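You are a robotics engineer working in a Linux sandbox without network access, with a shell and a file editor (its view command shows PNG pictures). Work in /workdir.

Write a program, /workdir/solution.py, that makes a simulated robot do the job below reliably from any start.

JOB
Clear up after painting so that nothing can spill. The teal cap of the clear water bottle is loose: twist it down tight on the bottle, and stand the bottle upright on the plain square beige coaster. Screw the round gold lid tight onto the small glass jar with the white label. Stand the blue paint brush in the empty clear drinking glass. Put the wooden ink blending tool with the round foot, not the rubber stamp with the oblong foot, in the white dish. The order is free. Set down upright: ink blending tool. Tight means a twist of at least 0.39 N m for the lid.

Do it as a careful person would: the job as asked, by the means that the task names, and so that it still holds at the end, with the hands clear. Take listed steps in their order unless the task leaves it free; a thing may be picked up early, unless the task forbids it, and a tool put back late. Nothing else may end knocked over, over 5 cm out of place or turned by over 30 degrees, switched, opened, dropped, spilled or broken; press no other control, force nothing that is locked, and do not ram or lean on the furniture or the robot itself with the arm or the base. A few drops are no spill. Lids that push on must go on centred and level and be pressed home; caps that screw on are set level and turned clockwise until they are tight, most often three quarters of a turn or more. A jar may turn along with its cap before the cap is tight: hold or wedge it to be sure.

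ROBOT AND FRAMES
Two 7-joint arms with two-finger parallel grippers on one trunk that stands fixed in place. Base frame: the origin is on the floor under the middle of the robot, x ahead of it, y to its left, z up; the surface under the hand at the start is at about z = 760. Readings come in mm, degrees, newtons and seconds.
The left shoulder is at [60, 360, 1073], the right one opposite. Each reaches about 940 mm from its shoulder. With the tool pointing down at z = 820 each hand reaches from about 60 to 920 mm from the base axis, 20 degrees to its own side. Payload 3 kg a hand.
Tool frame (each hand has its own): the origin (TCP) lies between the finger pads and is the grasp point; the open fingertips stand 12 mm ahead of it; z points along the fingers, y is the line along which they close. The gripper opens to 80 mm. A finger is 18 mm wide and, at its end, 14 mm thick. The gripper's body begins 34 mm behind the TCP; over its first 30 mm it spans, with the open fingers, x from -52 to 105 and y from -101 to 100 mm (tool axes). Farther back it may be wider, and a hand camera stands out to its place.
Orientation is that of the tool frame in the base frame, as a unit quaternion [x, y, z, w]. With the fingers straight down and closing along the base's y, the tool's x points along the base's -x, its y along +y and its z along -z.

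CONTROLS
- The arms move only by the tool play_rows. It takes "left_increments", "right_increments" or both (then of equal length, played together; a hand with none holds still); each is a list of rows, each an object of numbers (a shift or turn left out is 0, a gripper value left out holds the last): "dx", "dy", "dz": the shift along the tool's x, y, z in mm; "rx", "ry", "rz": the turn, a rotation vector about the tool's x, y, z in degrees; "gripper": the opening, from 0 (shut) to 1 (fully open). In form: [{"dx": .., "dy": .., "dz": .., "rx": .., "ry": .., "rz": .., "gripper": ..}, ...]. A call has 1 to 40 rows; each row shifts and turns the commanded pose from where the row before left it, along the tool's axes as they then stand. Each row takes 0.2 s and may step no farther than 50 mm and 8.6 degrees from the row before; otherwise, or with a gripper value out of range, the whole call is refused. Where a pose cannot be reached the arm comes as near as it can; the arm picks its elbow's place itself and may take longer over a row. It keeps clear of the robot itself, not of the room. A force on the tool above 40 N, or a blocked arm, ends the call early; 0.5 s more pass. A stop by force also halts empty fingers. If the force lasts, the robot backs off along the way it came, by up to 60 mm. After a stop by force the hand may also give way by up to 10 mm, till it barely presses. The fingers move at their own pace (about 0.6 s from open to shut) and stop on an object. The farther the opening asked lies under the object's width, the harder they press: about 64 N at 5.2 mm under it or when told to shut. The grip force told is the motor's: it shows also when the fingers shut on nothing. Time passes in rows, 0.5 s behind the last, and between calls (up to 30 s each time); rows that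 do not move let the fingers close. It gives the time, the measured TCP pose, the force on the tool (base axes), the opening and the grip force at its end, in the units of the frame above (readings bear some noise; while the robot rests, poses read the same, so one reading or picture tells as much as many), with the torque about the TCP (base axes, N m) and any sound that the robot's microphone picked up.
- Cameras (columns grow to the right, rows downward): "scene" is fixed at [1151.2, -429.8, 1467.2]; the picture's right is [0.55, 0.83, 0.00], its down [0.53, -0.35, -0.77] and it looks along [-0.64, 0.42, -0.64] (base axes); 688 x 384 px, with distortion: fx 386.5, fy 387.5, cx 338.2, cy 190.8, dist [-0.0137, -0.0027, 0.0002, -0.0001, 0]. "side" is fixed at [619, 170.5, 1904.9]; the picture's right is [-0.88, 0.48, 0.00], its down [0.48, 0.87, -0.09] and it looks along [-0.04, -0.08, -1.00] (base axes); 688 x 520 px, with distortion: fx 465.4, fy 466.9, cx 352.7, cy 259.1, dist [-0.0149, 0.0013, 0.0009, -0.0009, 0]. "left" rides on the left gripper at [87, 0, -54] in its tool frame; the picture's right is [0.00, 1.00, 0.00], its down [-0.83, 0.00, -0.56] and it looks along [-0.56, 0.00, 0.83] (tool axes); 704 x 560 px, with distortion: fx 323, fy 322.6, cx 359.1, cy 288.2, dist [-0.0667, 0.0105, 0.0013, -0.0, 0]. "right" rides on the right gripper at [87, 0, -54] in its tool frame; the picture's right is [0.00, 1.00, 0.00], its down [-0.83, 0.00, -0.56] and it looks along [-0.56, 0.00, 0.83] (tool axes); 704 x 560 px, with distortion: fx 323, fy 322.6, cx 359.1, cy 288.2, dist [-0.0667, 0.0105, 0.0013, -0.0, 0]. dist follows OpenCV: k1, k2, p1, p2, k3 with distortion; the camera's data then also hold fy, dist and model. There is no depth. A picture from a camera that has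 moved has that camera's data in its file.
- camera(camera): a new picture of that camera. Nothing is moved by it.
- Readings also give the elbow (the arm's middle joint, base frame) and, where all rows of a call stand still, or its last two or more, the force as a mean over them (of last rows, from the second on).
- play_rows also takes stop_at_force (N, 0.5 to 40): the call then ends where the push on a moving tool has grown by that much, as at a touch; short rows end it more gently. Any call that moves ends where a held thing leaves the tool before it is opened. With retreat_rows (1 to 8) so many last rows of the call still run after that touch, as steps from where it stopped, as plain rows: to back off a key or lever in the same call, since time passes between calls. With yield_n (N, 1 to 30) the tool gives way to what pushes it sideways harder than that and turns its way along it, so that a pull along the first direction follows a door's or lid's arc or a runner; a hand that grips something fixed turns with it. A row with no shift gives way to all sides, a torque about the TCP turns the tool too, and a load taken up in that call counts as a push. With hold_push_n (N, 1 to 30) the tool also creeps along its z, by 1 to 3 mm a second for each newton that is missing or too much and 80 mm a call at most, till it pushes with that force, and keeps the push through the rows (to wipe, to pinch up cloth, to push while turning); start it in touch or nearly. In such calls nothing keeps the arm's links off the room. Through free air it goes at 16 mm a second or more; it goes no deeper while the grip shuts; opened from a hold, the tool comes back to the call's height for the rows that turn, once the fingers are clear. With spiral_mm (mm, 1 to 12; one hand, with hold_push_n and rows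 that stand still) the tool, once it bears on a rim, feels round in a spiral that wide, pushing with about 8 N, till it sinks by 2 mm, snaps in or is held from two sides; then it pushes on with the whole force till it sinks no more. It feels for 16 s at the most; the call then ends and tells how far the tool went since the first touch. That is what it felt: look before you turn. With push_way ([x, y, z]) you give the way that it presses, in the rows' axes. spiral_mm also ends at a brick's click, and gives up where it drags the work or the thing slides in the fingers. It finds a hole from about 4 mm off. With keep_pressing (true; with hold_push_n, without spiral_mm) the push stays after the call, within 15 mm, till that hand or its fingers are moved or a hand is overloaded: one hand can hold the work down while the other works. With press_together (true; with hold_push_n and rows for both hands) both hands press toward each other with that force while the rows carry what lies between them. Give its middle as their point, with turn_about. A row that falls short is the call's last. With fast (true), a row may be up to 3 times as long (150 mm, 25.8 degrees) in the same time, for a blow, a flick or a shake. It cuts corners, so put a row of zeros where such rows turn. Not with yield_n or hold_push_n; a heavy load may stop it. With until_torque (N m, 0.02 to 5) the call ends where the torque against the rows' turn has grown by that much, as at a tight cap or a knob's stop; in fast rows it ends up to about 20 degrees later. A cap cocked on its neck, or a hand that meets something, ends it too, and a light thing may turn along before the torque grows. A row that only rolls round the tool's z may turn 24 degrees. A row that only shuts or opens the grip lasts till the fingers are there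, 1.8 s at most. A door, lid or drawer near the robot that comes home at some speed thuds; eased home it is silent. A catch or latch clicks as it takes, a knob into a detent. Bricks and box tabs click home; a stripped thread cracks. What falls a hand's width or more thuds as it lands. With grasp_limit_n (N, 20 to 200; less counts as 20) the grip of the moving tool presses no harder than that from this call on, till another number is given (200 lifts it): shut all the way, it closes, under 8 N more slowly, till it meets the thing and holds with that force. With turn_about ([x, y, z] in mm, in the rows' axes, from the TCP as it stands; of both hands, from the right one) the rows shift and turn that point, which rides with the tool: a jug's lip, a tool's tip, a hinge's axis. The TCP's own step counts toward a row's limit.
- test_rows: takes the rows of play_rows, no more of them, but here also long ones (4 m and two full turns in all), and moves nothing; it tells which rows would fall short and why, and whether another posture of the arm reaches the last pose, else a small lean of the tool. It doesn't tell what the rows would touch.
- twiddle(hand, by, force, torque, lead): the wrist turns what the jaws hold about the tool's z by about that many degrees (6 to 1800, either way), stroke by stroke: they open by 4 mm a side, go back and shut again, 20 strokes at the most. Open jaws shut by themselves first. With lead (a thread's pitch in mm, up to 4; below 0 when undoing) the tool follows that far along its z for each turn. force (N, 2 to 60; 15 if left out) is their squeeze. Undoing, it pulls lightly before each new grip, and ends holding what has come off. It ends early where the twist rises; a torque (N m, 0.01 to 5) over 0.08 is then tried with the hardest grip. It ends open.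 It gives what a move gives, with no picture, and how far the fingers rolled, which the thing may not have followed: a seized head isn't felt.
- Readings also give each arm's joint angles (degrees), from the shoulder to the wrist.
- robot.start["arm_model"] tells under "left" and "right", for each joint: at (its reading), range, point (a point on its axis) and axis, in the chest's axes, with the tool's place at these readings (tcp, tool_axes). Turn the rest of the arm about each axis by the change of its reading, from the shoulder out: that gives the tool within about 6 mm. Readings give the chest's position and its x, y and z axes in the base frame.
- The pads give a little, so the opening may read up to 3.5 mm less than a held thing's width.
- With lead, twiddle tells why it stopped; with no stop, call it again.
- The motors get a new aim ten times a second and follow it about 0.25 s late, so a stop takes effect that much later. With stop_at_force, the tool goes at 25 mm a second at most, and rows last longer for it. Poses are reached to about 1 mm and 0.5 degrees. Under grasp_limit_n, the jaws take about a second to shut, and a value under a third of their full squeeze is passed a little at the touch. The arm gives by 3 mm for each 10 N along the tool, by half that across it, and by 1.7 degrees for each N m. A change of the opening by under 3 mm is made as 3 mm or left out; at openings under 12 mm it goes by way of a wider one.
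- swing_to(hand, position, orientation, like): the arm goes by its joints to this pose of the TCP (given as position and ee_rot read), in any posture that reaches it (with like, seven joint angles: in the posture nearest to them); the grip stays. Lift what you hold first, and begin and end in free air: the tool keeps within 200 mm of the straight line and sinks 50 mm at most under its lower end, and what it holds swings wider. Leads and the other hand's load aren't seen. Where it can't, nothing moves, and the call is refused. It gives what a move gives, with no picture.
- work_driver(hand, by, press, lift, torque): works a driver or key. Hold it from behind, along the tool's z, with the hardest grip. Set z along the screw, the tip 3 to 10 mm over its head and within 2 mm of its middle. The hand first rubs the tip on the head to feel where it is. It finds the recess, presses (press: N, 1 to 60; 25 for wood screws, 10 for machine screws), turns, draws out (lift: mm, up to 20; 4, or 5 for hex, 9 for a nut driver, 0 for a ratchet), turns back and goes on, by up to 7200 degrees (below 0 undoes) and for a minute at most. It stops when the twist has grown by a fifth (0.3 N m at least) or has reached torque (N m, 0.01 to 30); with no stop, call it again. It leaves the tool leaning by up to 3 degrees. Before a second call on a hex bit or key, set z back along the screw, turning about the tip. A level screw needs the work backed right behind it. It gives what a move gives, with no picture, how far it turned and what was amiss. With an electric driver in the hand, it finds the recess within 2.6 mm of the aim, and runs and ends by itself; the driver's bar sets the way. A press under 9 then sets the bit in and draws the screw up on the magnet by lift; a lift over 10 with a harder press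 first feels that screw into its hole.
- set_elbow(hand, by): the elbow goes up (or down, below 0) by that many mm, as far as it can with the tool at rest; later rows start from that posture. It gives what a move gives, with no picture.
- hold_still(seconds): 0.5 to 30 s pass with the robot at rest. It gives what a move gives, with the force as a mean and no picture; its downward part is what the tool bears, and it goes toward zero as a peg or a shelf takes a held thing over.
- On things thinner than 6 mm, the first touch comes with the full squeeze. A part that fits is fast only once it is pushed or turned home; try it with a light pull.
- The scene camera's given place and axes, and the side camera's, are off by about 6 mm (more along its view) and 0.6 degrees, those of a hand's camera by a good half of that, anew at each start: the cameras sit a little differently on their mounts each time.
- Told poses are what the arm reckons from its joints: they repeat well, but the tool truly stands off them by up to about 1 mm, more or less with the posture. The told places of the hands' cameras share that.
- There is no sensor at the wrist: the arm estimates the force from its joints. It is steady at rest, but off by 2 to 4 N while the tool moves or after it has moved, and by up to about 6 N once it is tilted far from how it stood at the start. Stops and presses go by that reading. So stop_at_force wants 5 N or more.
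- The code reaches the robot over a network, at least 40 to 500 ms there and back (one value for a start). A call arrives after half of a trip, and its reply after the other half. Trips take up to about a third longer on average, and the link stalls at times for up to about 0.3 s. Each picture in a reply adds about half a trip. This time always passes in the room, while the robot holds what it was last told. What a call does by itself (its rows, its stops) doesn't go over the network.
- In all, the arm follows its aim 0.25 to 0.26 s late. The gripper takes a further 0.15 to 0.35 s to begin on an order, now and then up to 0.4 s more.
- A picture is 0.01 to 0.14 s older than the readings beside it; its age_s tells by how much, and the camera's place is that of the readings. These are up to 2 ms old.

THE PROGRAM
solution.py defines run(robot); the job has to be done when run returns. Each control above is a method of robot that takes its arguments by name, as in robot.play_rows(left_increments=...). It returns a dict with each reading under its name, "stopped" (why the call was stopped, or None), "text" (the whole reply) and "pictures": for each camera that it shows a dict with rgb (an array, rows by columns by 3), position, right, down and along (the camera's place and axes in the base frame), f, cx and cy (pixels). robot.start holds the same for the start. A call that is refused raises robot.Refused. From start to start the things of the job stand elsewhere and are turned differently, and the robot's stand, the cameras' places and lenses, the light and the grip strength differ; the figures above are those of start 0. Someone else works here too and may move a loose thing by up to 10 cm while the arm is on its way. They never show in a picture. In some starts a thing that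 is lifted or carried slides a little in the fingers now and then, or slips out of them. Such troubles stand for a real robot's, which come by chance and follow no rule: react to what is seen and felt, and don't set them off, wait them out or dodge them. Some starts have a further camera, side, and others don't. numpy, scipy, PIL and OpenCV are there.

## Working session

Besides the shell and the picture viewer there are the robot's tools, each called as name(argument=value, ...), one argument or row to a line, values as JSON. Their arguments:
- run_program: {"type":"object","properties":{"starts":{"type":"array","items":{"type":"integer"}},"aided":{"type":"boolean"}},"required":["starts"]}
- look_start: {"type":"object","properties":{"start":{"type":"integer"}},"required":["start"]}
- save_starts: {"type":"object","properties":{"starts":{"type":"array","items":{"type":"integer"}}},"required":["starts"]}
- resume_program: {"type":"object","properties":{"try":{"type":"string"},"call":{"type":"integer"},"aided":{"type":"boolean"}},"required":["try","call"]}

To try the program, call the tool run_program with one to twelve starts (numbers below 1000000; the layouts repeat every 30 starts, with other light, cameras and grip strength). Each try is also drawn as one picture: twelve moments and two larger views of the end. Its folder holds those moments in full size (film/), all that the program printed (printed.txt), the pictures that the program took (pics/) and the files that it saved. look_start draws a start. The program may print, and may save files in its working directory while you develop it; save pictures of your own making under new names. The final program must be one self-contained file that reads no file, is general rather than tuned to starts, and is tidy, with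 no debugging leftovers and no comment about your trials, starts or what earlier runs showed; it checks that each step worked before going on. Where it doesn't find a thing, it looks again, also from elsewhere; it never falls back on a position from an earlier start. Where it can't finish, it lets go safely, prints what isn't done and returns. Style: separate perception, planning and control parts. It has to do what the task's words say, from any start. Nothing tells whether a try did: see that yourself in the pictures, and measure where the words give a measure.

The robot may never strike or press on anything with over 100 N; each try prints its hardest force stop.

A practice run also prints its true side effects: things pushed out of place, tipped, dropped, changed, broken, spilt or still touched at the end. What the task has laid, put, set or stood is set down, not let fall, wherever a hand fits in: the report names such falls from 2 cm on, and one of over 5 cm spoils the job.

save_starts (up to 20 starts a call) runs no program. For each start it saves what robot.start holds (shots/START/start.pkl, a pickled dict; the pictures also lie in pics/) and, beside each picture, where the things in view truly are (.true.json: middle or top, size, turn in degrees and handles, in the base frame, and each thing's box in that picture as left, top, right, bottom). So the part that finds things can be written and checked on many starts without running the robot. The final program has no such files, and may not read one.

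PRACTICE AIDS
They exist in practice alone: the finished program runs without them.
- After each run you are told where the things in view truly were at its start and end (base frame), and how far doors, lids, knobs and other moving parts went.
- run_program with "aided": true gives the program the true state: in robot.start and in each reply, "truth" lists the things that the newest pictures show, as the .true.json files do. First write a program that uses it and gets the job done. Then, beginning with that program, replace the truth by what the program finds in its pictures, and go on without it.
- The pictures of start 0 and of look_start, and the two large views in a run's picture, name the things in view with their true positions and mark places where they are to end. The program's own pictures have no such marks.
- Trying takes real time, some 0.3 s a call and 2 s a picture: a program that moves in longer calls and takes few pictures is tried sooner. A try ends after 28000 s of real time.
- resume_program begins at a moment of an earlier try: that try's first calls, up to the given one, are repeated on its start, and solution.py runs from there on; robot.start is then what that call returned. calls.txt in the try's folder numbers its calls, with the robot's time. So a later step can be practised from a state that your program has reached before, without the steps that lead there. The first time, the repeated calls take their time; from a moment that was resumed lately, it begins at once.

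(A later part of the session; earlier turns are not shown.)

run_program(
  starts=[100,135,71,73,81,89,69,64,68,76],
  aided=true,
)

```text
start 100: the program crashed; ended at 74 s after 35 calls; force stops 0; side effects: none; picture: runs/020_start100/film.png
truly, at the start (base frame, mm): water bottle middle [611.0, 36.0, 844.0], turned -141.0 degrees; chipboard blank middle [498.0, 118.0, 762.0], turned 94.0 degrees; clip jar middle [477.0, -56.0, 804.0], turned 7.0 degrees; paint brush middle [664.0, -266.0, 764.0], turned -30.0 degrees; water jar top [576.0, 276.0, 769.0], turned -151.0 degrees; ink blending tool middle [710.0, -28.0, 795.0], turned -46.0 degrees; sponge dish middle [597.0, 522.0, 776.0], turned 178.0 degrees; brush water glass middle [576.0, 276.0, 810.0], turned -151.0 degrees; lid middle [611.0, 36.0, 926.0], turned -141.0 degrees; ink pad lid middle [790.0, 270.0, 776.0], turned -90.0 degrees; ink pad middle [790.0, 270.0, 768.0], turned -90.0 degrees; sponge middle [745.0, 445.0, 776.0]; ink pad lid middle [790.0, 160.0, 776.0], turned -90.0 degrees; ink pad middle [790.0, 160.0, 768.0], turned -90.0 degrees; lid middle [570.0, -170.0, 767.0], turned -90.0 degrees; rubber stamp middle [790.0, 60.0, 792.0], turned -90.0 degrees
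truly, at the end (base frame, mm): water bottle middle [611.0, 36.0, 844.0], turned -141.0 degrees; chipboard blank middle [498.0, 118.0, 762.0], turned 94.0 degrees; clip jar middle [477.0, -56.0, 804.0], turned 7.0 degrees; paint brush middle [664.0, -266.0, 764.0], turned -30.0 degrees; water jar top [576.0, 276.0, 769.0], turned -151.0 degrees; ink blending tool middle [595.0, 521.0, 799.0], turned -47.0 degrees; sponge dish middle [597.0, 522.0, 776.0], turned 178.0 degrees; lid middle [611.0, 36.0, 926.0], turned -141.0 degrees; sponge middle [745.0, 445.0, 776.0]; brush water glass middle [576.0, 276.0, 810.0], turned -151.0 degrees; lid middle [570.0, -170.0, 767.0], turned -90.0 degrees; label print button middle [862.0, 540.0, 822.0], slid to -0.0 (shut 0.0, open 2.0); rubber stamp middle [790.0, 60.0, 792.0], turned -90.0 degrees; ink pad lid middle [790.0, 270.0, 776.0], turned -90.0 degrees; label printer middle [868.0, 540.0, 790.0], turned -90.0 degrees; ink pad lid middle [790.0, 160.0, 776.0], turned -90.0 degrees
truly, parts that move: label print button slides from 0 (shut) to 2 (open) mm: -0 at the start, -0 to -0 on the way, -0 at the end; top desk drawer slides from 0 (shut) to 400 (open) mm: 0 at the start, 0 to 0 on the way, 0 at the end
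Traceback (most recent call last):
  File "solution.py", line 1747, in run
    _run(_Spy(robot))
    ~~~~^^^^^^^^^^^^^
  File "solution.py", line 1672, in run
    job.survey()
    ~~~~~~~~~~^^
  File "solution.py", line 1290, in survey
    things = find_all(views, earlier)
  File "solution.py", line 1736, in find_all
    t0=_time.process_time(); r=_find_all(views,*a,**k); out=[]
                               ~~~~~~~~~^^^^^^^^^^^^^^
  File "solution.py", line 516, in find_all
    found = {kind: search(kind) for kind in ("bottle", "brush", "closed jar", "glass", "dish")}
                   ~~~~~~^^^^^^
  File "solution.py", line 513, in search
    again = kind in earlier and find(kind, views, earlier[kind], 15.0, away_from)
                                ~~~~^^^^^^^^^^^^^^^^^^^^^^^^^^^^^^^^^^^^^^^^^^^^^
TypeError: find() takes from 2 to 4 positional arguments but 5 were given

start 135: the program crashed; ended at 68 s after 34 calls; force stops 0; side effects: none; picture: runs/020_start135/film.png
truly, at the start (base frame, mm): water bottle middle [617.0, 62.0, 844.0], turned 46.0 degrees; chipboard blank middle [435.0, 212.0, 762.0], turned 1.0 degrees; clip jar middle [643.0, -223.0, 804.0], turned -176.0 degrees; paint brush middle [784.0, -12.0, 764.0], turned 5.0 degrees; water jar top [621.0, 230.0, 769.0], turned -77.0 degrees; ink blending tool middle [519.0, 103.0, 795.0], turned 180.0 degrees; sponge dish middle [492.0, 564.0, 776.0], turned -99.0 degrees; lid middle [617.0, 62.0, 926.0], turned 46.0 degrees; brush water glass middle [621.0, 230.0, 810.0], turned -77.0 degrees; lid middle [520.0, -170.0, 767.0], turned -90.0 degrees
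truly, at the end (base frame, mm): water bottle middle [617.0, 62.0, 844.0], turned 46.0 degrees; chipboard blank middle [435.0, 212.0, 762.0], turned 1.0 degrees; clip jar middle [643.0, -223.0, 804.0], turned -176.0 degrees; paint brush middle [784.0, -12.0, 764.0], turned 5.0 degrees; water jar top [621.0, 230.0, 769.0], turned -77.0 degrees; ink blending tool middle [491.0, 563.0, 799.0], turned 180.0 degrees; sponge dish middle [492.0, 564.0, 776.0], turned -99.0 degrees; lid middle [617.0, 62.0, 926.0], turned 46.0 degrees; sponge middle [695.0, 445.0, 776.0]; label print button middle [812.0, 540.0, 822.0], slid to -0.0 (shut 0.0, open 2.0); rubber stamp middle [740.0, 60.0, 792.0], turned -90.0 degrees; lid middle [520.0, -170.0, 767.0], turned -90.0 degrees; brush water glass middle [621.0, 230.0, 810.0], turned -77.0 degrees; label printer middle [818.0, 540.0, 790.0], turned -90.0 degrees; chipboard divider middle [815.0, -84.0, 761.0], turned -88.0 degrees; ink pad lid middle [740.0, 270.0, 776.0], turned -90.0 degrees
truly, parts that move: label print button slides from 0 (shut) to 2 (open) mm: -0 at the start, -0 to -0 on the way, -0 at the end
Traceback (most recent call last):
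  File "solution.py", line 1747, in run
    _run(_Spy(robot))
    ~~~~^^^^^^^^^^^^^
  File "solution.py", line 1672, in run
    job.survey()
    ~~~~~~~~~~^^
  File "solution.py", line 1290, in survey
    things = find_all(views, earlier)
  File "solution.py", line 1736, in find_all
    t0=_time.process_time(); r=_find_all(views,*a,**k); out=[]
                               ~~~~~~~~~^^^^^^^^^^^^^^
  File "solution.py", line 516, in find_all
    found = {kind: search(kind) for kind in ("bottle", "brush", "closed jar", "glass", "dish")}
                   ~~~~~~^^^^^^
  File "solution.py", line 513, in search
    again = kind in earlier and find(kind, views, earlier[kind], 15.0, away_from)
                                ~~~~^^^^^^^^^^^^^^^^^^^^^^^^^^^^^^^^^^^^^^^^^^^^^
TypeError: find() takes from 2 to 4 positional arguments but 5 were given

start 71: the program crashed; ended at 71 s after 35 calls; force stops 0; side effects: none; picture: runs/020_start71/film.png
truly, at the start (base frame, mm): water bottle middle [616.0, 163.0, 844.0], turned 40.0 degrees; chipboard blank middle [558.0, 272.0, 762.0], turned -163.0 degrees; clip jar middle [556.0, -64.0, 804.0], turned -78.0 degrees; paint brush middle [699.0, -89.0, 764.0], turned 118.0 degrees; water jar top [695.0, 279.0, 769.0], turned -64.0 degrees; ink blending tool middle [701.0, 127.0, 795.0], turned 37.0 degrees; sponge dish middle [542.0, 440.0, 776.0], turned -55.0 degrees; lid middle [616.0, 163.0, 926.0], turned 40.0 degrees; lid middle [570.0, -170.0, 767.0], turned -90.0 degrees; rubber stamp middle [790.0, 60.0, 792.0], turned -90.0 degrees; brush water glass middle [695.0, 279.0, 810.0], turned -64.0 degrees; chipboard divider middle [865.0, -84.0, 761.0], turned -88.0 degrees; chipboard divider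 middle [865.0, -194.0, 761.0], turned -90.0 degrees; chipboard divider middle [865.0, -304.0, 761.0], turned -92.0 degrees
truly, at the end (base frame, mm): water bottle middle [616.0, 163.0, 844.0], turned 40.0 degrees; chipboard blank middle [558.0, 272.0, 762.0], turned -163.0 degrees; clip jar middle [556.0, -64.0, 804.0], turned -78.0 degrees; paint brush middle [699.0, -89.0, 764.0], turned 118.0 degrees; water jar top [695.0, 279.0, 769.0], turned -64.0 degrees; ink blending tool middle [541.0, 439.0, 799.0], turned 37.0 degrees; sponge dish middle [542.0, 440.0, 776.0], turned -55.0 degrees; lid middle [616.0, 163.0, 926.0], turned 40.0 degrees; sponge middle [745.0, 445.0, 776.0]; brush water glass middle [695.0, 279.0, 810.0], turned -64.0 degrees; lid middle [570.0, -170.0, 767.0], turned -90.0 degrees; label print button middle [862.0, 540.0, 822.0], slid to -0.0 (shut 0.0, open 2.0); rubber stamp middle [790.0, 60.0, 792.0], turned -90.0 degrees; ink pad lid middle [790.0, 270.0, 776.0], turned -90.0 degrees; ink pad lid middle [790.0, 160.0, 776.0], turned -90.0 degrees; label printer middle [868.0, 540.0, 790.0], turned -90.0 degrees
truly, parts that move: label print button slides from 0 (shut) to 2 (open) mm: -0 at the start, -0 to -0 on the way, -0 at the end
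Traceback (most recent call last):
  File "solution.py", line 1747, in run
    _run(_Spy(robot))
    ~~~~^^^^^^^^^^^^^
  File "solution.py", line 1672, in run
    job.survey()
    ~~~~~~~~~~^^
  File "solution.py", line 1290, in survey
    things = find_all(views, earlier)
  File "solution.py", line 1736, in find_all
    t0=_time.process_time(); r=_find_all(views,*a,**k); out=[]
                               ~~~~~~~~~^^^^^^^^^^^^^^
  File "solution.py", line 516, in find_all
    found = {kind: search(kind) for kind in ("bottle", "brush", "closed jar", "glass", "dish")}
                   ~~~~~~^^^^^^
  File "solution.py", line 513, in search
    again = kind in earlier and find(kind, views, earlier[kind], 15.0, away_from)
                                ~~~~^^^^^^^^^^^^^^^^^^^^^^^^^^^^^^^^^^^^^^^^^^^^^
TypeError: find() takes from 2 to 4 positional arguments but 5 were given

start 73: the program crashed; ended at 75 s after 34 calls; force stops 0; side effects: none; picture: runs/020_start73/film.png
truly, at the start (base frame, mm): water bottle middle [714.0, -182.0, 844.0], turned 7.0 degrees; chipboard blank middle [623.0, -62.0, 762.0], turned -52.0 degrees; clip jar middle [510.0, -36.0, 804.0], turned -157.0 degrees; paint brush middle [699.0, -384.0, 764.0], turned -33.0 degrees; water jar top [601.0, 42.0, 769.0], turned -2.0 degrees; ink blending tool middle [738.0, -42.0, 795.0], turned -63.0 degrees; sponge dish middle [546.0, 369.0, 776.0], turned 54.0 degrees; lid middle [714.0, -182.0, 926.0], turned 7.0 degrees; brush water glass middle [601.0, 42.0, 810.0], turned -2.0 degrees; ink pad lid middle [790.0, 170.0, 776.0], turned -90.0 degrees; ink pad middle [790.0, 170.0, 768.0], turned -90.0 degrees; ink pad lid middle [790.0, 60.0, 776.0], turned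 -90.0 degrees; ink pad middle [790.0, 60.0, 768.0], turned -90.0 degrees; sponge middle [745.0, 345.0, 776.0]; lid middle [570.0, -270.0, 767.0], turned -90.0 degrees; rubber stamp middle [790.0, -40.0, 792.0], turned -90.0 degrees
truly, at the end (base frame, mm): water bottle middle [714.0, -182.0, 844.0], turned 7.0 degrees; chipboard blank middle [623.0, -62.0, 762.0], turned -52.0 degrees; clip jar middle [510.0, -36.0, 804.0], turned -157.0 degrees; paint brush middle [699.0, -384.0, 764.0], turned -33.0 degrees; water jar top [601.0, 42.0, 769.0], turned -2.0 degrees; ink blending tool middle [546.0, 366.0, 799.0], turned -66.0 degrees; sponge dish middle [546.0, 369.0, 776.0], turned 54.0 degrees; lid middle [714.0, -182.0, 926.0], turned 7.0 degrees; brush water glass middle [601.0, 42.0, 810.0], turned -2.0 degrees; rubber stamp middle [790.0, -40.0, 792.0], turned -90.0 degrees; label print button middle [862.0, 440.0, 822.0], slid to -0.0 (shut 0.0, open 2.0); sponge middle [745.0, 345.0, 776.0]; ink pad lid middle [790.0, 60.0, 776.0], turned -90.0 degrees; ink pad middle [790.0, 60.0, 768.0], turned -90.0 degrees; spray bottle trigger middle [1025.0, 476.0, 985.0], turned to -0.0 degrees (shut 0.0, open 20.0); label printer middle [868.0, 440.0, 790.0], turned -90.0 degrees
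truly, parts that move: label print button slides from 0 (shut) to 2 (open) mm: -0 at the start, -0 to -0 on the way, -0 at the end; top desk drawer slides from 0 (shut) to 400 (open) mm: 0 at the start, 0 to 0 on the way, 0 at the end; spray bottle trigger turns from 0 (shut) to 20 (open) degrees: -0 at the start, -0 to -0 on the way, -0 at the end
Traceback (most recent call last):
  File "solution.py", line 1747, in run
    _run(_Spy(robot))
    ~~~~^^^^^^^^^^^^^
  File "solution.py", line 1672, in run
    job.survey()
    ~~~~~~~~~~^^
  File "solution.py", line 1290, in survey
    things = find_all(views, earlier)
  File "solution.py", line 1736, in find_all
    t0=_time.process_time(); r=_find_all(views,*a,**k); out=[]
                               ~~~~~~~~~^^^^^^^^^^^^^^
  File "solution.py", line 516, in find_all
    found = {kind: search(kind) for kind in ("bottle", "brush", "closed jar", "glass", "dish")}
                   ~~~~~~^^^^^^
  File "solution.py", line 513, in search
    again = kind in earlier and find(kind, views, earlier[kind], 15.0, away_from)
                                ~~~~^^^^^^^^^^^^^^^^^^^^^^^^^^^^^^^^^^^^^^^^^^^^^
TypeError: find() takes from 2 to 4 positional arguments but 5 were given

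start 81: the program crashed; ended at 73 s after 35 calls; force stops 0; side effects: none; picture: runs/020_start81/film.png
truly, at the start (base frame, mm): water bottle middle [719.0, 61.0, 844.0], turned 171.0 degrees; chipboard blank middle [593.0, 65.0, 762.0], turned 106.0 degrees; clip jar middle [633.0, -48.0, 804.0], turned 155.0 degrees; paint brush middle [611.0, -329.0, 764.0], turned 46.0 degrees; water jar top [662.0, 184.0, 769.0], turned 24.0 degrees; ink blending tool middle [665.0, -170.0, 795.0], turned -9.0 degrees; sponge dish middle [603.0, 412.0, 776.0], turned -49.0 degrees; lid middle [719.0, 61.0, 926.0], turned 171.0 degrees; brush water glass middle [662.0, 184.0, 810.0], turned 24.0 degrees; lid middle [570.0, -170.0, 767.0], turned -90.0 degrees; ink pad lid middle [790.0, 270.0, 776.0], turned -90.0 degrees; ink pad lid middle [790.0, 160.0, 776.0], turned -90.0 degrees; ink pad middle [790.0, 270.0, 768.0], turned -90.0 degrees; ink pad middle [790.0, 160.0, 768.0], turned -90.0 degrees; sponge middle [745.0, 445.0, 776.0]; rubber stamp middle [790.0, 60.0, 792.0], turned -90.0 degrees
truly, at the end (base frame, mm): water bottle middle [719.0, 61.0, 844.0], turned 171.0 degrees; chipboard blank middle [593.0, 65.0, 762.0], turned 106.0 degrees; clip jar middle [633.0, -48.0, 804.0], turned 155.0 degrees; paint brush middle [611.0, -329.0, 764.0], turned 46.0 degrees; water jar top [662.0, 184.0, 769.0], turned 24.0 degrees; ink blending tool middle [603.0, 413.0, 799.0], turned -9.0 degrees; sponge dish middle [603.0, 412.0, 776.0], turned -49.0 degrees; lid middle [719.0, 61.0, 926.0], turned 171.0 degrees; sponge middle [745.0, 445.0, 776.0]; lid middle [570.0, -170.0, 767.0], turned -90.0 degrees; label print button middle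 [862.0, 540.0, 822.0], slid to -0.0 (shut 0.0, open 2.0); rubber stamp middle [790.0, 60.0, 792.0], turned -90.0 degrees; brush water glass middle [662.0, 184.0, 810.0], turned 24.0 degrees; ink pad lid middle [790.0, 270.0, 776.0], turned -90.0 degrees; label printer middle [868.0, 540.0, 790.0], turned -90.0 degrees; ink pad lid middle [790.0, 160.0, 776.0], turned -90.0 degrees
truly, parts that move: label print button slides from 0 (shut) to 2 (open) mm: -0 at the start, -0 to -0 on the way, -0 at the end
Traceback (most recent call last):
  File "solution.py", line 1747, in run
    _run(_Spy(robot))
    ~~~~^^^^^^^^^^^^^
  File "solution.py", line 1672, in run
    job.survey()
    ~~~~~~~~~~^^
  File "solution.py", line 1290, in survey
    things = find_all(views, earlier)
  File "solution.py", line 1736, in find_all
    t0=_time.process_time(); r=_find_all(views,*a,**k); out=[]
                               ~~~~~~~~~^^^^^^^^^^^^^^
  File "solution.py", line 516, in find_all
    found = {kind: search(kind) for kind in ("bottle", "brush", "closed jar", "glass", "dish")}
                   ~~~~~~^^^^^^
  File "solution.py", line 513, in search
    again = kind in earlier and find(kind, views, earlier[kind], 15.0, away_from)
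                                ~~~~^^^^^^^^^^^^^^^^^^^^^^^^^^^^^^^^^^^^^^^^^^^^^
TypeError: find() takes from 2 to 4 positional arguments but 5 were given

start 89: the program crashed; ended at 76 s after 34 calls; force stops 0; side effects: none; picture: runs/020_start89/film.png
truly, at the start (base frame, mm): water bottle middle [528.0, -45.0, 844.0], turned 68.0 degrees; chipboard blank middle [504.0, 48.0, 762.0], turned 13.0 degrees; clip jar middle [503.0, -142.0, 804.0], turned -142.0 degrees; paint brush middle [723.0, -70.0, 764.0], turned 104.0 degrees; water jar top [690.0, 263.0, 769.0], turned 22.0 degrees; ink blending tool middle [645.0, -54.0, 795.0], turned -90.0 degrees; sponge dish middle [548.0, 195.0, 776.0], turned 169.0 degrees; lid middle [528.0, -45.0, 926.0], turned 68.0 degrees; lid middle [570.0, -220.0, 767.0], turned -90.0 degrees; brush water glass middle [690.0, 263.0, 810.0], turned 22.0 degrees; chipboard divider middle [865.0, -244.0, 761.0], turned -90.0 degrees; chipboard divider middle [865.0, -354.0, 761.0], turned -92.0 degrees; washi tape roll middle [800.0, -470.0, 767.0], turned -90.0 degrees; chipboard divider middle [865.0, -134.0, 761.0], turned -88.0 degrees; ink pad lid middle [790.0, 220.0, 776.0], turned -90.0 degrees; ink pad middle [790.0, 220.0, 768.0], turned -90.0 degrees
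truly, at the end (base frame, mm): water bottle middle [528.0, -45.0, 844.0], turned 68.0 degrees; chipboard blank middle [504.0, 48.0, 762.0], turned 13.0 degrees; clip jar middle [503.0, -142.0, 804.0], turned -142.0 degrees; paint brush middle [723.0, -70.0, 764.0], turned 104.0 degrees; water jar top [690.0, 263.0, 769.0], turned 22.0 degrees; ink blending tool middle [547.0, 194.0, 799.0], turned -90.0 degrees; sponge dish middle [548.0, 195.0, 776.0], turned 169.0 degrees; lid middle [528.0, -45.0, 926.0], turned 68.0 degrees; sponge middle [745.0, 395.0, 776.0]; label print button middle [862.0, 490.0, 822.0], slid to -0.0 (shut 0.0, open 2.0); rubber stamp middle [790.0, 10.0, 792.0], turned -90.0 degrees; brush water glass middle [690.0, 263.0, 810.0], turned 22.0 degrees; lid middle [570.0, -220.0, 767.0], turned -90.0 degrees; ink pad lid middle [790.0, 110.0, 776.0], turned -90.0 degrees; ink pad middle [790.0, 110.0, 768.0], turned -90.0 degrees; label printer middle [868.0, 490.0, 790.0], turned -90.0 degrees
truly, parts that move: label print button slides from 0 (shut) to 2 (open) mm: -0 at the start, -0 to -0 on the way, -0 at the end
Traceback (most recent call last):
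  File "solution.py", line 1747, in run
    _run(_Spy(robot))
    ~~~~^^^^^^^^^^^^^
  File "solution.py", line 1672, in run
    job.survey()
    ~~~~~~~~~~^^
  File "solution.py", line 1290, in survey
    things = find_all(views, earlier)
  File "solution.py", line 1736, in find_all
    t0=_time.process_time(); r=_find_all(views,*a,**k); out=[]
                               ~~~~~~~~~^^^^^^^^^^^^^^
  File "solution.py", line 516, in find_all
    found = {kind: search(kind) for kind in ("bottle", "brush", "closed jar", "glass", "dish")}
                   ~~~~~~^^^^^^
  File "solution.py", line 513, in search
    again = kind in earlier and find(kind, views, earlier[kind], 15.0, away_from)
                                ~~~~^^^^^^^^^^^^^^^^^^^^^^^^^^^^^^^^^^^^^^^^^^^^^
TypeError: find() takes from 2 to 4 positional arguments but 5 were given

start 69: the program crashed; ended at 76 s after 34 calls; force stops 0; side effects: none; picture: runs/020_start69/film.png
truly, at the start (base frame, mm): water bottle middle [710.0, -126.0, 844.0], turned -51.0 degrees; chipboard blank middle [501.0, -9.0, 762.0], turned 177.0 degrees; clip jar middle [734.0, -275.0, 804.0], turned -6.0 degrees; paint brush middle [581.0, -419.0, 764.0], turned 25.0 degrees; water jar top [632.0, 78.0, 769.0], turned 38.0 degrees; ink blending tool middle [522.0, 81.0, 795.0], turned 113.0 degrees; sponge dish middle [605.0, 248.0, 776.0], turned 117.0 degrees; lid middle [710.0, -126.0, 926.0], turned -51.0 degrees; brush water glass middle [632.0, 78.0, 810.0], turned 38.0 degrees; lid middle [570.0, -270.0, 767.0], turned -90.0 degrees; ink pad lid middle [790.0, 170.0, 776.0], turned -90.0 degrees; ink pad middle [790.0, 170.0, 768.0], turned -90.0 degrees; ink pad lid middle [790.0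, 60.0, 776.0], turned -90.0 degrees; sponge middle [745.0, 345.0, 776.0]; ink pad middle [790.0, 60.0, 768.0], turned -90.0 degrees; rubber stamp middle [790.0, -40.0, 792.0], turned -90.0 degrees
truly, at the end (base frame, mm): water bottle middle [710.0, -126.0, 844.0], turned -51.0 degrees; chipboard blank middle [501.0, -9.0, 762.0], turned 177.0 degrees; clip jar middle [734.0, -275.0, 804.0], turned -6.0 degrees; paint brush middle [581.0, -419.0, 764.0], turned 25.0 degrees; water jar top [632.0, 78.0, 769.0], turned 38.0 degrees; ink blending tool middle [604.0, 248.0, 799.0], turned 114.0 degrees; sponge dish middle [605.0, 248.0, 776.0], turned 117.0 degrees; lid middle [710.0, -126.0, 926.0], turned -51.0 degrees; brush water glass middle [632.0, 78.0, 810.0], turned 38.0 degrees; rubber stamp middle [790.0, -40.0, 792.0], turned -90.0 degrees; label print button middle [862.0, 440.0, 822.0], slid to -0.0 (shut 0.0, open 2.0); sponge middle [745.0, 345.0, 776.0]; ink pad lid middle [790.0, 60.0, 776.0], turned -90.0 degrees; ink pad middle [790.0, 60.0, 768.0], turned -90.0 degrees; spray bottle trigger middle [1025.0, 476.0, 985.0], turned to -0.0 degrees (shut 0.0, open 20.0); label printer middle [868.0, 440.0, 790.0], turned -90.0 degrees
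truly, parts that move: label print button slides from 0 (shut) to 2 (open) mm: -0 at the start, -0 to -0 on the way, -0 at the end; spray bottle trigger turns from 0 (shut) to 20 (open) degrees: -0 at the start, -0 to -0 on the way, -0 at the end
Traceback (most recent call last):
  File "solution.py", line 1747, in run
    _run(_Spy(robot))
    ~~~~^^^^^^^^^^^^^
  File "solution.py", line 1672, in run
    job.survey()
    ~~~~~~~~~~^^
  File "solution.py", line 1290, in survey
    things = find_all(views, earlier)
  File "solution.py", line 1736, in find_all
    t0=_time.process_time(); r=_find_all(views,*a,**k); out=[]
                               ~~~~~~~~~^^^^^^^^^^^^^^
  File "solution.py", line 516, in find_all
    found = {kind: search(kind) for kind in ("bottle", "brush", "closed jar", "glass", "dish")}
                   ~~~~~~^^^^^^
  File "solution.py", line 513, in search
    again = kind in earlier and find(kind, views, earlier[kind], 15.0, away_from)
                                ~~~~^^^^^^^^^^^^^^^^^^^^^^^^^^^^^^^^^^^^^^^^^^^^^
TypeError: find() takes from 2 to 4 positional arguments but 5 were given

start 64: the program crashed; ended at 65 s after 34 calls; force stops 0; side effects: none; picture: runs/020_start64/film.png
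truly, at the start (base frame, mm): water bottle middle [654.0, -42.0, 844.0], turned -141.0 degrees; chipboard blank middle [502.0, 154.0, 762.0], turned 122.0 degrees; clip jar middle [667.0, 93.0, 804.0], turned 146.0 degrees; paint brush middle [681.0, -399.0, 764.0], turned -106.0 degrees; water jar top [669.0, 234.0, 769.0], turned -144.0 degrees; ink blending tool middle [571.0, -63.0, 795.0], turned 145.0 degrees; sponge dish middle [516.0, 395.0, 776.0], turned 58.0 degrees; brush water glass middle [669.0, 234.0, 810.0], turned -144.0 degrees; lid middle [654.0, -42.0, 926.0], turned -141.0 degrees; ink pad lid middle [790.0, 220.0, 776.0], turned -90.0 degrees; ink pad middle [790.0, 220.0, 768.0], turned -90.0 degrees; sponge middle [745.0, 395.0, 776.0]; ink pad lid middle [790.0, 110.0, 776.0], turned -90.0 degrees; ink pad middle [790.0, 110.0, 768.0], turned -90.0 degrees; lid middle [570.0, -220.0, 767.0], turned -90.0 degrees; rubber stamp middle [790.0, 10.0, 792.0], turned -90.0 degrees
truly, at the end (base frame, mm): water bottle middle [654.0, -42.0, 844.0], turned -141.0 degrees; chipboard blank middle [502.0, 154.0, 762.0], turned 122.0 degrees; clip jar middle [667.0, 93.0, 804.0], turned 146.0 degrees; paint brush middle [681.0, -399.0, 764.0], turned -106.0 degrees; water jar top [669.0, 234.0, 769.0], turned -144.0 degrees; ink blending tool middle [515.0, 395.0, 799.0], turned 145.0 degrees; sponge dish middle [516.0, 395.0, 776.0], turned 58.0 degrees; lid middle [654.0, -42.0, 926.0], turned -141.0 degrees; sponge middle [745.0, 395.0, 776.0]; rubber stamp middle [790.0, 10.0, 792.0], turned -90.0 degrees; label print button middle [862.0, 490.0, 822.0], slid to -0.0 (shut 0.0, open 2.0); brush water glass middle [669.0, 234.0, 810.0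], turned -144.0 degrees; lid middle [570.0, -220.0, 767.0], turned -90.0 degrees; ink pad lid middle [790.0, 110.0, 776.0], turned -90.0 degrees; ink pad middle [790.0, 110.0, 768.0], turned -90.0 degrees; label printer middle [868.0, 490.0, 790.0], turned -90.0 degrees
truly, parts that move: label print button slides from 0 (shut) to 2 (open) mm: -0 at the start, -0 to -0 on the way, -0 at the end; top desk drawer slides from 0 (shut) to 400 (open) mm: 0 at the start, 0 to 0 on the way, 0 at the end
Traceback (most recent call last):
  File "solution.py", line 1747, in run
    _run(_Spy(robot))
    ~~~~^^^^^^^^^^^^^
  File "solution.py", line 1672, in run
    job.survey()
    ~~~~~~~~~~^^
  File "solution.py", line 1290, in survey
    things = find_all(views, earlier)
  File "solution.py", line 1736, in find_all
    t0=_time.process_time(); r=_find_all(views,*a,**k); out=[]
                               ~~~~~~~~~^^^^^^^^^^^^^^
  File "solution.py", line 516, in find_all
    found = {kind: search(kind) for kind in ("bottle", "brush", "closed jar", "glass", "dish")}
                   ~~~~~~^^^^^^
  File "solution.py", line 513, in search
    again = kind in earlier and find(kind, views, earlier[kind], 15.0, away_from)
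                                ~~~~^^^^^^^^^^^^^^^^^^^^^^^^^^^^^^^^^^^^^^^^^^^^^
TypeError: find() takes from 2 to 4 positional arguments but 5 were given

start 68: the program crashed; ended at 72 s after 34 calls; force stops 0; side effects: none; picture: runs/020_start68/film.png
truly, at the start (base frame, mm): water bottle middle [676.0, -107.0, 844.0], turned 22.0 degrees; chipboard blank middle [537.0, 150.0, 762.0], turned 177.0 degrees; clip jar middle [575.0, 13.0, 804.0], turned 29.0 degrees; paint brush middle [621.0, -404.0, 764.0], turned -96.0 degrees; water jar top [647.0, 288.0, 769.0], turned -171.0 degrees; ink blending tool middle [437.0, -175.0, 795.0], turned 170.0 degrees; sponge dish middle [489.0, 294.0, 776.0], turned 173.0 degrees; lid middle [676.0, -107.0, 926.0], turned 22.0 degrees; brush water glass middle [647.0, 288.0, 810.0], turned -171.0 degrees; lid middle [520.0, -220.0, 767.0], turned -90.0 degrees; ink pad lid middle [740.0, 220.0, 776.0], turned -90.0 degrees; ink pad middle [740.0, 220.0, 768.0], turned -90.0 degrees; ink pad lid middle [740.0, 110.0, 776.0], turned -90.0 degrees; ink pad middle [740.0, 110.0, 768.0], turned -90.0 degrees; sponge middle [695.0, 395.0, 776.0]; rubber stamp middle [740.0, 10.0, 792.0], turned -90.0 degrees
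truly, at the end (base frame, mm): water bottle middle [676.0, -107.0, 844.0], turned 22.0 degrees; chipboard blank middle [537.0, 150.0, 762.0], turned 177.0 degrees; clip jar middle [575.0, 13.0, 804.0], turned 29.0 degrees; paint brush middle [621.0, -404.0, 764.0], turned -96.0 degrees; water jar top [647.0, 288.0, 769.0], turned -171.0 degrees; ink blending tool middle [488.0, 294.0, 799.0], turned 170.0 degrees; sponge dish middle [489.0, 294.0, 776.0], turned 173.0 degrees; lid middle [676.0, -107.0, 926.0], turned 22.0 degrees; label print button middle [812.0, 490.0, 822.0], slid to -0.0 (shut 0.0, open 2.0); sponge middle [695.0, 395.0, 776.0]; rubber stamp middle [740.0, 10.0, 792.0], turned -90.0 degrees; brush water glass middle [647.0, 288.0, 810.0], turned -171.0 degrees; ink pad lid middle [740.0, 110.0, 776.0], turned -90.0 degrees; label printer middle [818.0, 490.0, 790.0], turned -90.0 degrees; ink pad middle [740.0, 110.0, 768.0], turned -90.0 degrees; lid middle [520.0, -220.0, 767.0], turned -90.0 degrees
truly, parts that move: label print button slides from 0 (shut) to 2 (open) mm: -0 at the start, -0 to -0 on the way, -0 at the end
Traceback (most recent call last):
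  File "solution.py", line 1747, in run
    _run(_Spy(robot))
    ~~~~^^^^^^^^^^^^^
  File "solution.py", line 1672, in run
    job.survey()
    ~~~~~~~~~~^^
  File "solution.py", line 1290, in survey
    things = find_all(views, earlier)
  File "solution.py", line 1736, in find_all
    t0=_time.process_time(); r=_find_all(views,*a,**k); out=[]
                               ~~~~~~~~~^^^^^^^^^^^^^^
  File "solution.py", line 516, in find_all
    found = {kind: search(kind) for kind in ("bottle", "brush", "closed jar", "glass", "dish")}
                   ~~~~~~^^^^^^
  File "solution.py", line 513, in search
    again = kind in earlier and find(kind, views, earlier[kind], 15.0, away_from)
                                ~~~~^^^^^^^^^^^^^^^^^^^^^^^^^^^^^^^^^^^^^^^^^^^^^
TypeError: find() takes from 2 to 4 positional arguments but 5 were given

start 76: the program crashed; ended at 77 s after 35 calls; force stops 0; side effects: none; picture: runs/020_start76/film.png
truly, at the start (base frame, mm): water bottle middle [636.0, 8.0, 844.0], turned -146.0 degrees; chipboard blank middle [632.0, 133.0, 762.0], turned 84.0 degrees; clip jar middle [627.0, -408.0, 804.0], turned 119.0 degrees; paint brush middle [691.0, -175.0, 764.0], turned 106.0 degrees; water jar top [508.0, 204.0, 769.0], turned 99.0 degrees; ink blending tool middle [584.0, -132.0, 795.0], turned -128.0 degrees; sponge dish middle [529.0, 470.0, 776.0], turned -49.0 degrees; lid middle [636.0, 8.0, 926.0], turned -146.0 degrees; brush water glass middle [508.0, 204.0, 810.0], turned 99.0 degrees; lid middle [570.0, -270.0, 767.0], turned -90.0 degrees; ink pad lid middle [790.0, 170.0, 776.0], turned -90.0 degrees; ink pad middle [790.0, 170.0, 768.0], turned -90.0 degrees; ink pad lid middle [790.0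, 60.0, 776.0], turned -90.0 degrees; ink pad middle [790.0, 60.0, 768.0], turned -90.0 degrees; sponge middle [745.0, 345.0, 776.0]; rubber stamp middle [790.0, -40.0, 792.0], turned -90.0 degrees
truly, at the end (base frame, mm): water bottle middle [636.0, 8.0, 844.0], turned -146.0 degrees; chipboard blank middle [632.0, 133.0, 762.0], turned 84.0 degrees; clip jar middle [627.0, -408.0, 804.0], turned 119.0 degrees; paint brush middle [691.0, -175.0, 764.0], turned 106.0 degrees; water jar top [508.0, 204.0, 769.0], turned 99.0 degrees; ink blending tool middle [527.0, 471.0, 799.0], turned -128.0 degrees; sponge dish middle [529.0, 470.0, 776.0], turned -49.0 degrees; lid middle [636.0, 8.0, 926.0], turned -146.0 degrees; label print button middle [862.0, 440.0, 822.0], slid to -0.0 (shut 0.0, open 2.0); rubber stamp middle [790.0, -40.0, 792.0], turned -90.0 degrees; sponge middle [745.0, 345.0, 776.0]; ink pad lid middle [790.0, 60.0, 776.0], turned -90.0 degrees; ink pad middle [790.0, 60.0, 768.0], turned -90.0 degrees; label printer middle [868.0, 440.0, 790.0], turned -90.0 degrees; brush water glass middle [508.0, 204.0, 810.0], turned 99.0 degrees; lid middle [570.0, -270.0, 767.0], turned -90.0 degrees
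truly, parts that move: label print button slides from 0 (shut) to 2 (open) mm: -0 at the start, -0 to -0 on the way, -0 at the end; middle desk drawer slides from 0 (shut) to 400 (open) mm: 0 at the start, 0 to 0 on the way, 0 at the end
Traceback (most recent call last):
  File "solution.py", line 1747, in run
    _run(_Spy(robot))
    ~~~~^^^^^^^^^^^^^
  File "solution.py", line 1672, in run
    job.survey()
    ~~~~~~~~~~^^
  File "solution.py", line 1290, in survey
    things = find_all(views, earlier)
  File "solution.py", line 1736, in find_all
    t0=_time.process_time(); r=_find_all(views,*a,**k); out=[]
                               ~~~~~~~~~^^^^^^^^^^^^^^
  File "solution.py", line 516, in find_all
    found = {kind: search(kind) for kind in ("bottle", "brush", "closed jar", "glass", "dish")}
                   ~~~~~~^^^^^^
  File "solution.py", line 513, in search
    again = kind in earlier and find(kind, views, earlier[kind], 15.0, away_from)
                                ~~~~^^^^^^^^^^^^^^^^^^^^^^^^^^^^^^^^^^^^^^^^^^^^^
TypeError: find() takes from 2 to 4 positional arguments but 5 were given
```

```bash
cd /workdir && cat dev/probe.py && cat dev/build.sh && wc -l src/*.py
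```

```text
# ---------------- DEV PROBE ----------------
import sys as _sys, time as _time, traceback as _tb
_N={'water bottle':'bottle','chipboard blank':'coaster','clip jar':'jar','paint brush':'brush','ink blending tool':'tool','sponge dish':'dish','brush water glass':'glass','rubber stamp':'stamp'}
_LOG=[None]; _T={}
def _log(*a): print(*a,file=_LOG[0],flush=True)
def _f(v,n=1): return ' '.join('%.*f'%(n,x) for x in v)
def _truth(o):
    tr=o.get('truth') or []
    if isinstance(tr,dict): tr=tr.get('things',[])
    out=[]
    for t in tr:
        if 'centre' not in t: continue
        n=_N.get(t['name'],t['name'])
        if n=='lid' and t['size'][0]<40: n='cap'
        if n.startswith(('ink pad','chipboard div')): n+=str(round(t['centre'][1]/25))
        v=(*t['centre'],t.get('yaw',0),t.get('tilt',0))
        if n not in _T or max(abs(a-b) for a,b in zip(v,_T[n]))>0.5:
            if n in _T or n in _N.values() or n in('lid','cap'): out.append('%s(%s)'%(n,_f(v,0)))
            _T[n]=v
    return ' '.join(out)
class _Spy:
    def __init__(s,r): s.r=r; s.start=r.start; s.Refused=r.Refused; s.n=0; _log('START',_truth(r.start))
    def __getattr__(s,name):
        def call(**k):
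            o=getattr(s.r,name)(**k); s.n+=1
            st=[f.name for f in _tb.extract_stack() if f.name not in('call','play','follow','move_all','run','<module>','<genexpr>','view')][-2:]
            hs=[h for h in HANDS if h+'_increments' in k or k.get('camera')==h or k.get('hand')==h]
            txt=[]
            for h in hs:
                if h+'_position' not in o: continue
                A=Rotation.from_quat(o[h+'_ee_rot']).as_matrix()
                txt.append('%s[%s|%s] F%s Tz%.2f/%.2f o%.1f'%(h[0].upper(),_f(o[h+'_position']),_f(np.degrees([np.arctan2(A[0,1],-A[1,1])%(2*np.pi),np.arctan2(A[2,0],-A[2,2])]),0),_f(o[h+'_ft_force'],0),o[h+'_wrist_torque'][2],o[OTHER[h]+'_wrist_torque'][2],o[h+'_opening'])+(' J'+_f(o[h+'_joint angles'],0) if len(k.get(h+'_increments',[0]*99))>9 else ''))
            extra=[l[:130] for l in o['text'].split('\n') if l and not l.startswith(('left_','right_','chest','time_s')) and 'allow a turn' not in l and 'stops so far' not in l and name!='camera']
            extra=['TOUCH' if 'as much as was asked' in l else l for l in extra]
            _log(s.n,'%.0fs'%o.get('time_s',0),'.'.join(st),'CAM' if name=='camera' else '',*txt,_truth(o),*(['!!']+extra if extra else []))
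            return o
        return call
_find=find
def find(kind,views,near=None,within=np.inf,**k):
    r=_find(kind,views,near,within,**k)
    if near is not None or r is None:
        t=_T.get({'closed jar':'lid','bottle':'cap'}.get(kind,kind))
        if near is not None and within!=15: _log('  FIND',kind,r and _f(r[:3])+' s%.2f'%r.score,'err '+_f((r.x-t[0],r.y-t[1])) if r and t else '')
    return r
_find_all=find_all
def find_all(views,*a,**k):
    t0=_time.process_time(); r=_find_all(views,*a,**k); out=[]
    for n,s in r.items():
        t=_T.get({'closed jar':'lid','bottle':'cap'}.get(n,n))
        out.append('%s(%s s%.2f%s)'%(n,_f(s[:3] if n in('brush',) else s[:2],0),s.score,' e%.1f'%apart(s,t) if t else ''))
    _log('  SURVEY',len(views),' '.join(out),'%.0fs'%(_time.process_time()-t0)); return r
_ti=Trouble.__init__
def _tinit(s,m): _ti(s,m); _log('  TROUBLE',m)
Trouble.__init__=_tinit
_run=run
def run(robot):
    _LOG[0]=open('log.txt','w')
    _run(_Spy(robot))
MOST_ATTEMPTS=4; MOST_STEPS=14
#!/bin/bash
cd /workdir; cat src/*.py > solution.py
if [ "$1" = dev ]; then cat dev/probe.py >> solution.py; fi
if [ -n "$2" ]; then cat $2 >> solution.py; fi
python3 -m py_compile solution.py && (python3 -m pyflakes solution.py 2>/dev/null; wc -l solution.py); rm -rf __pycache__
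   43 src/a_head.py
  509 src/b_perception.py
  538 src/c_planning.py
  597 src/d_control.py
 1687 total
```

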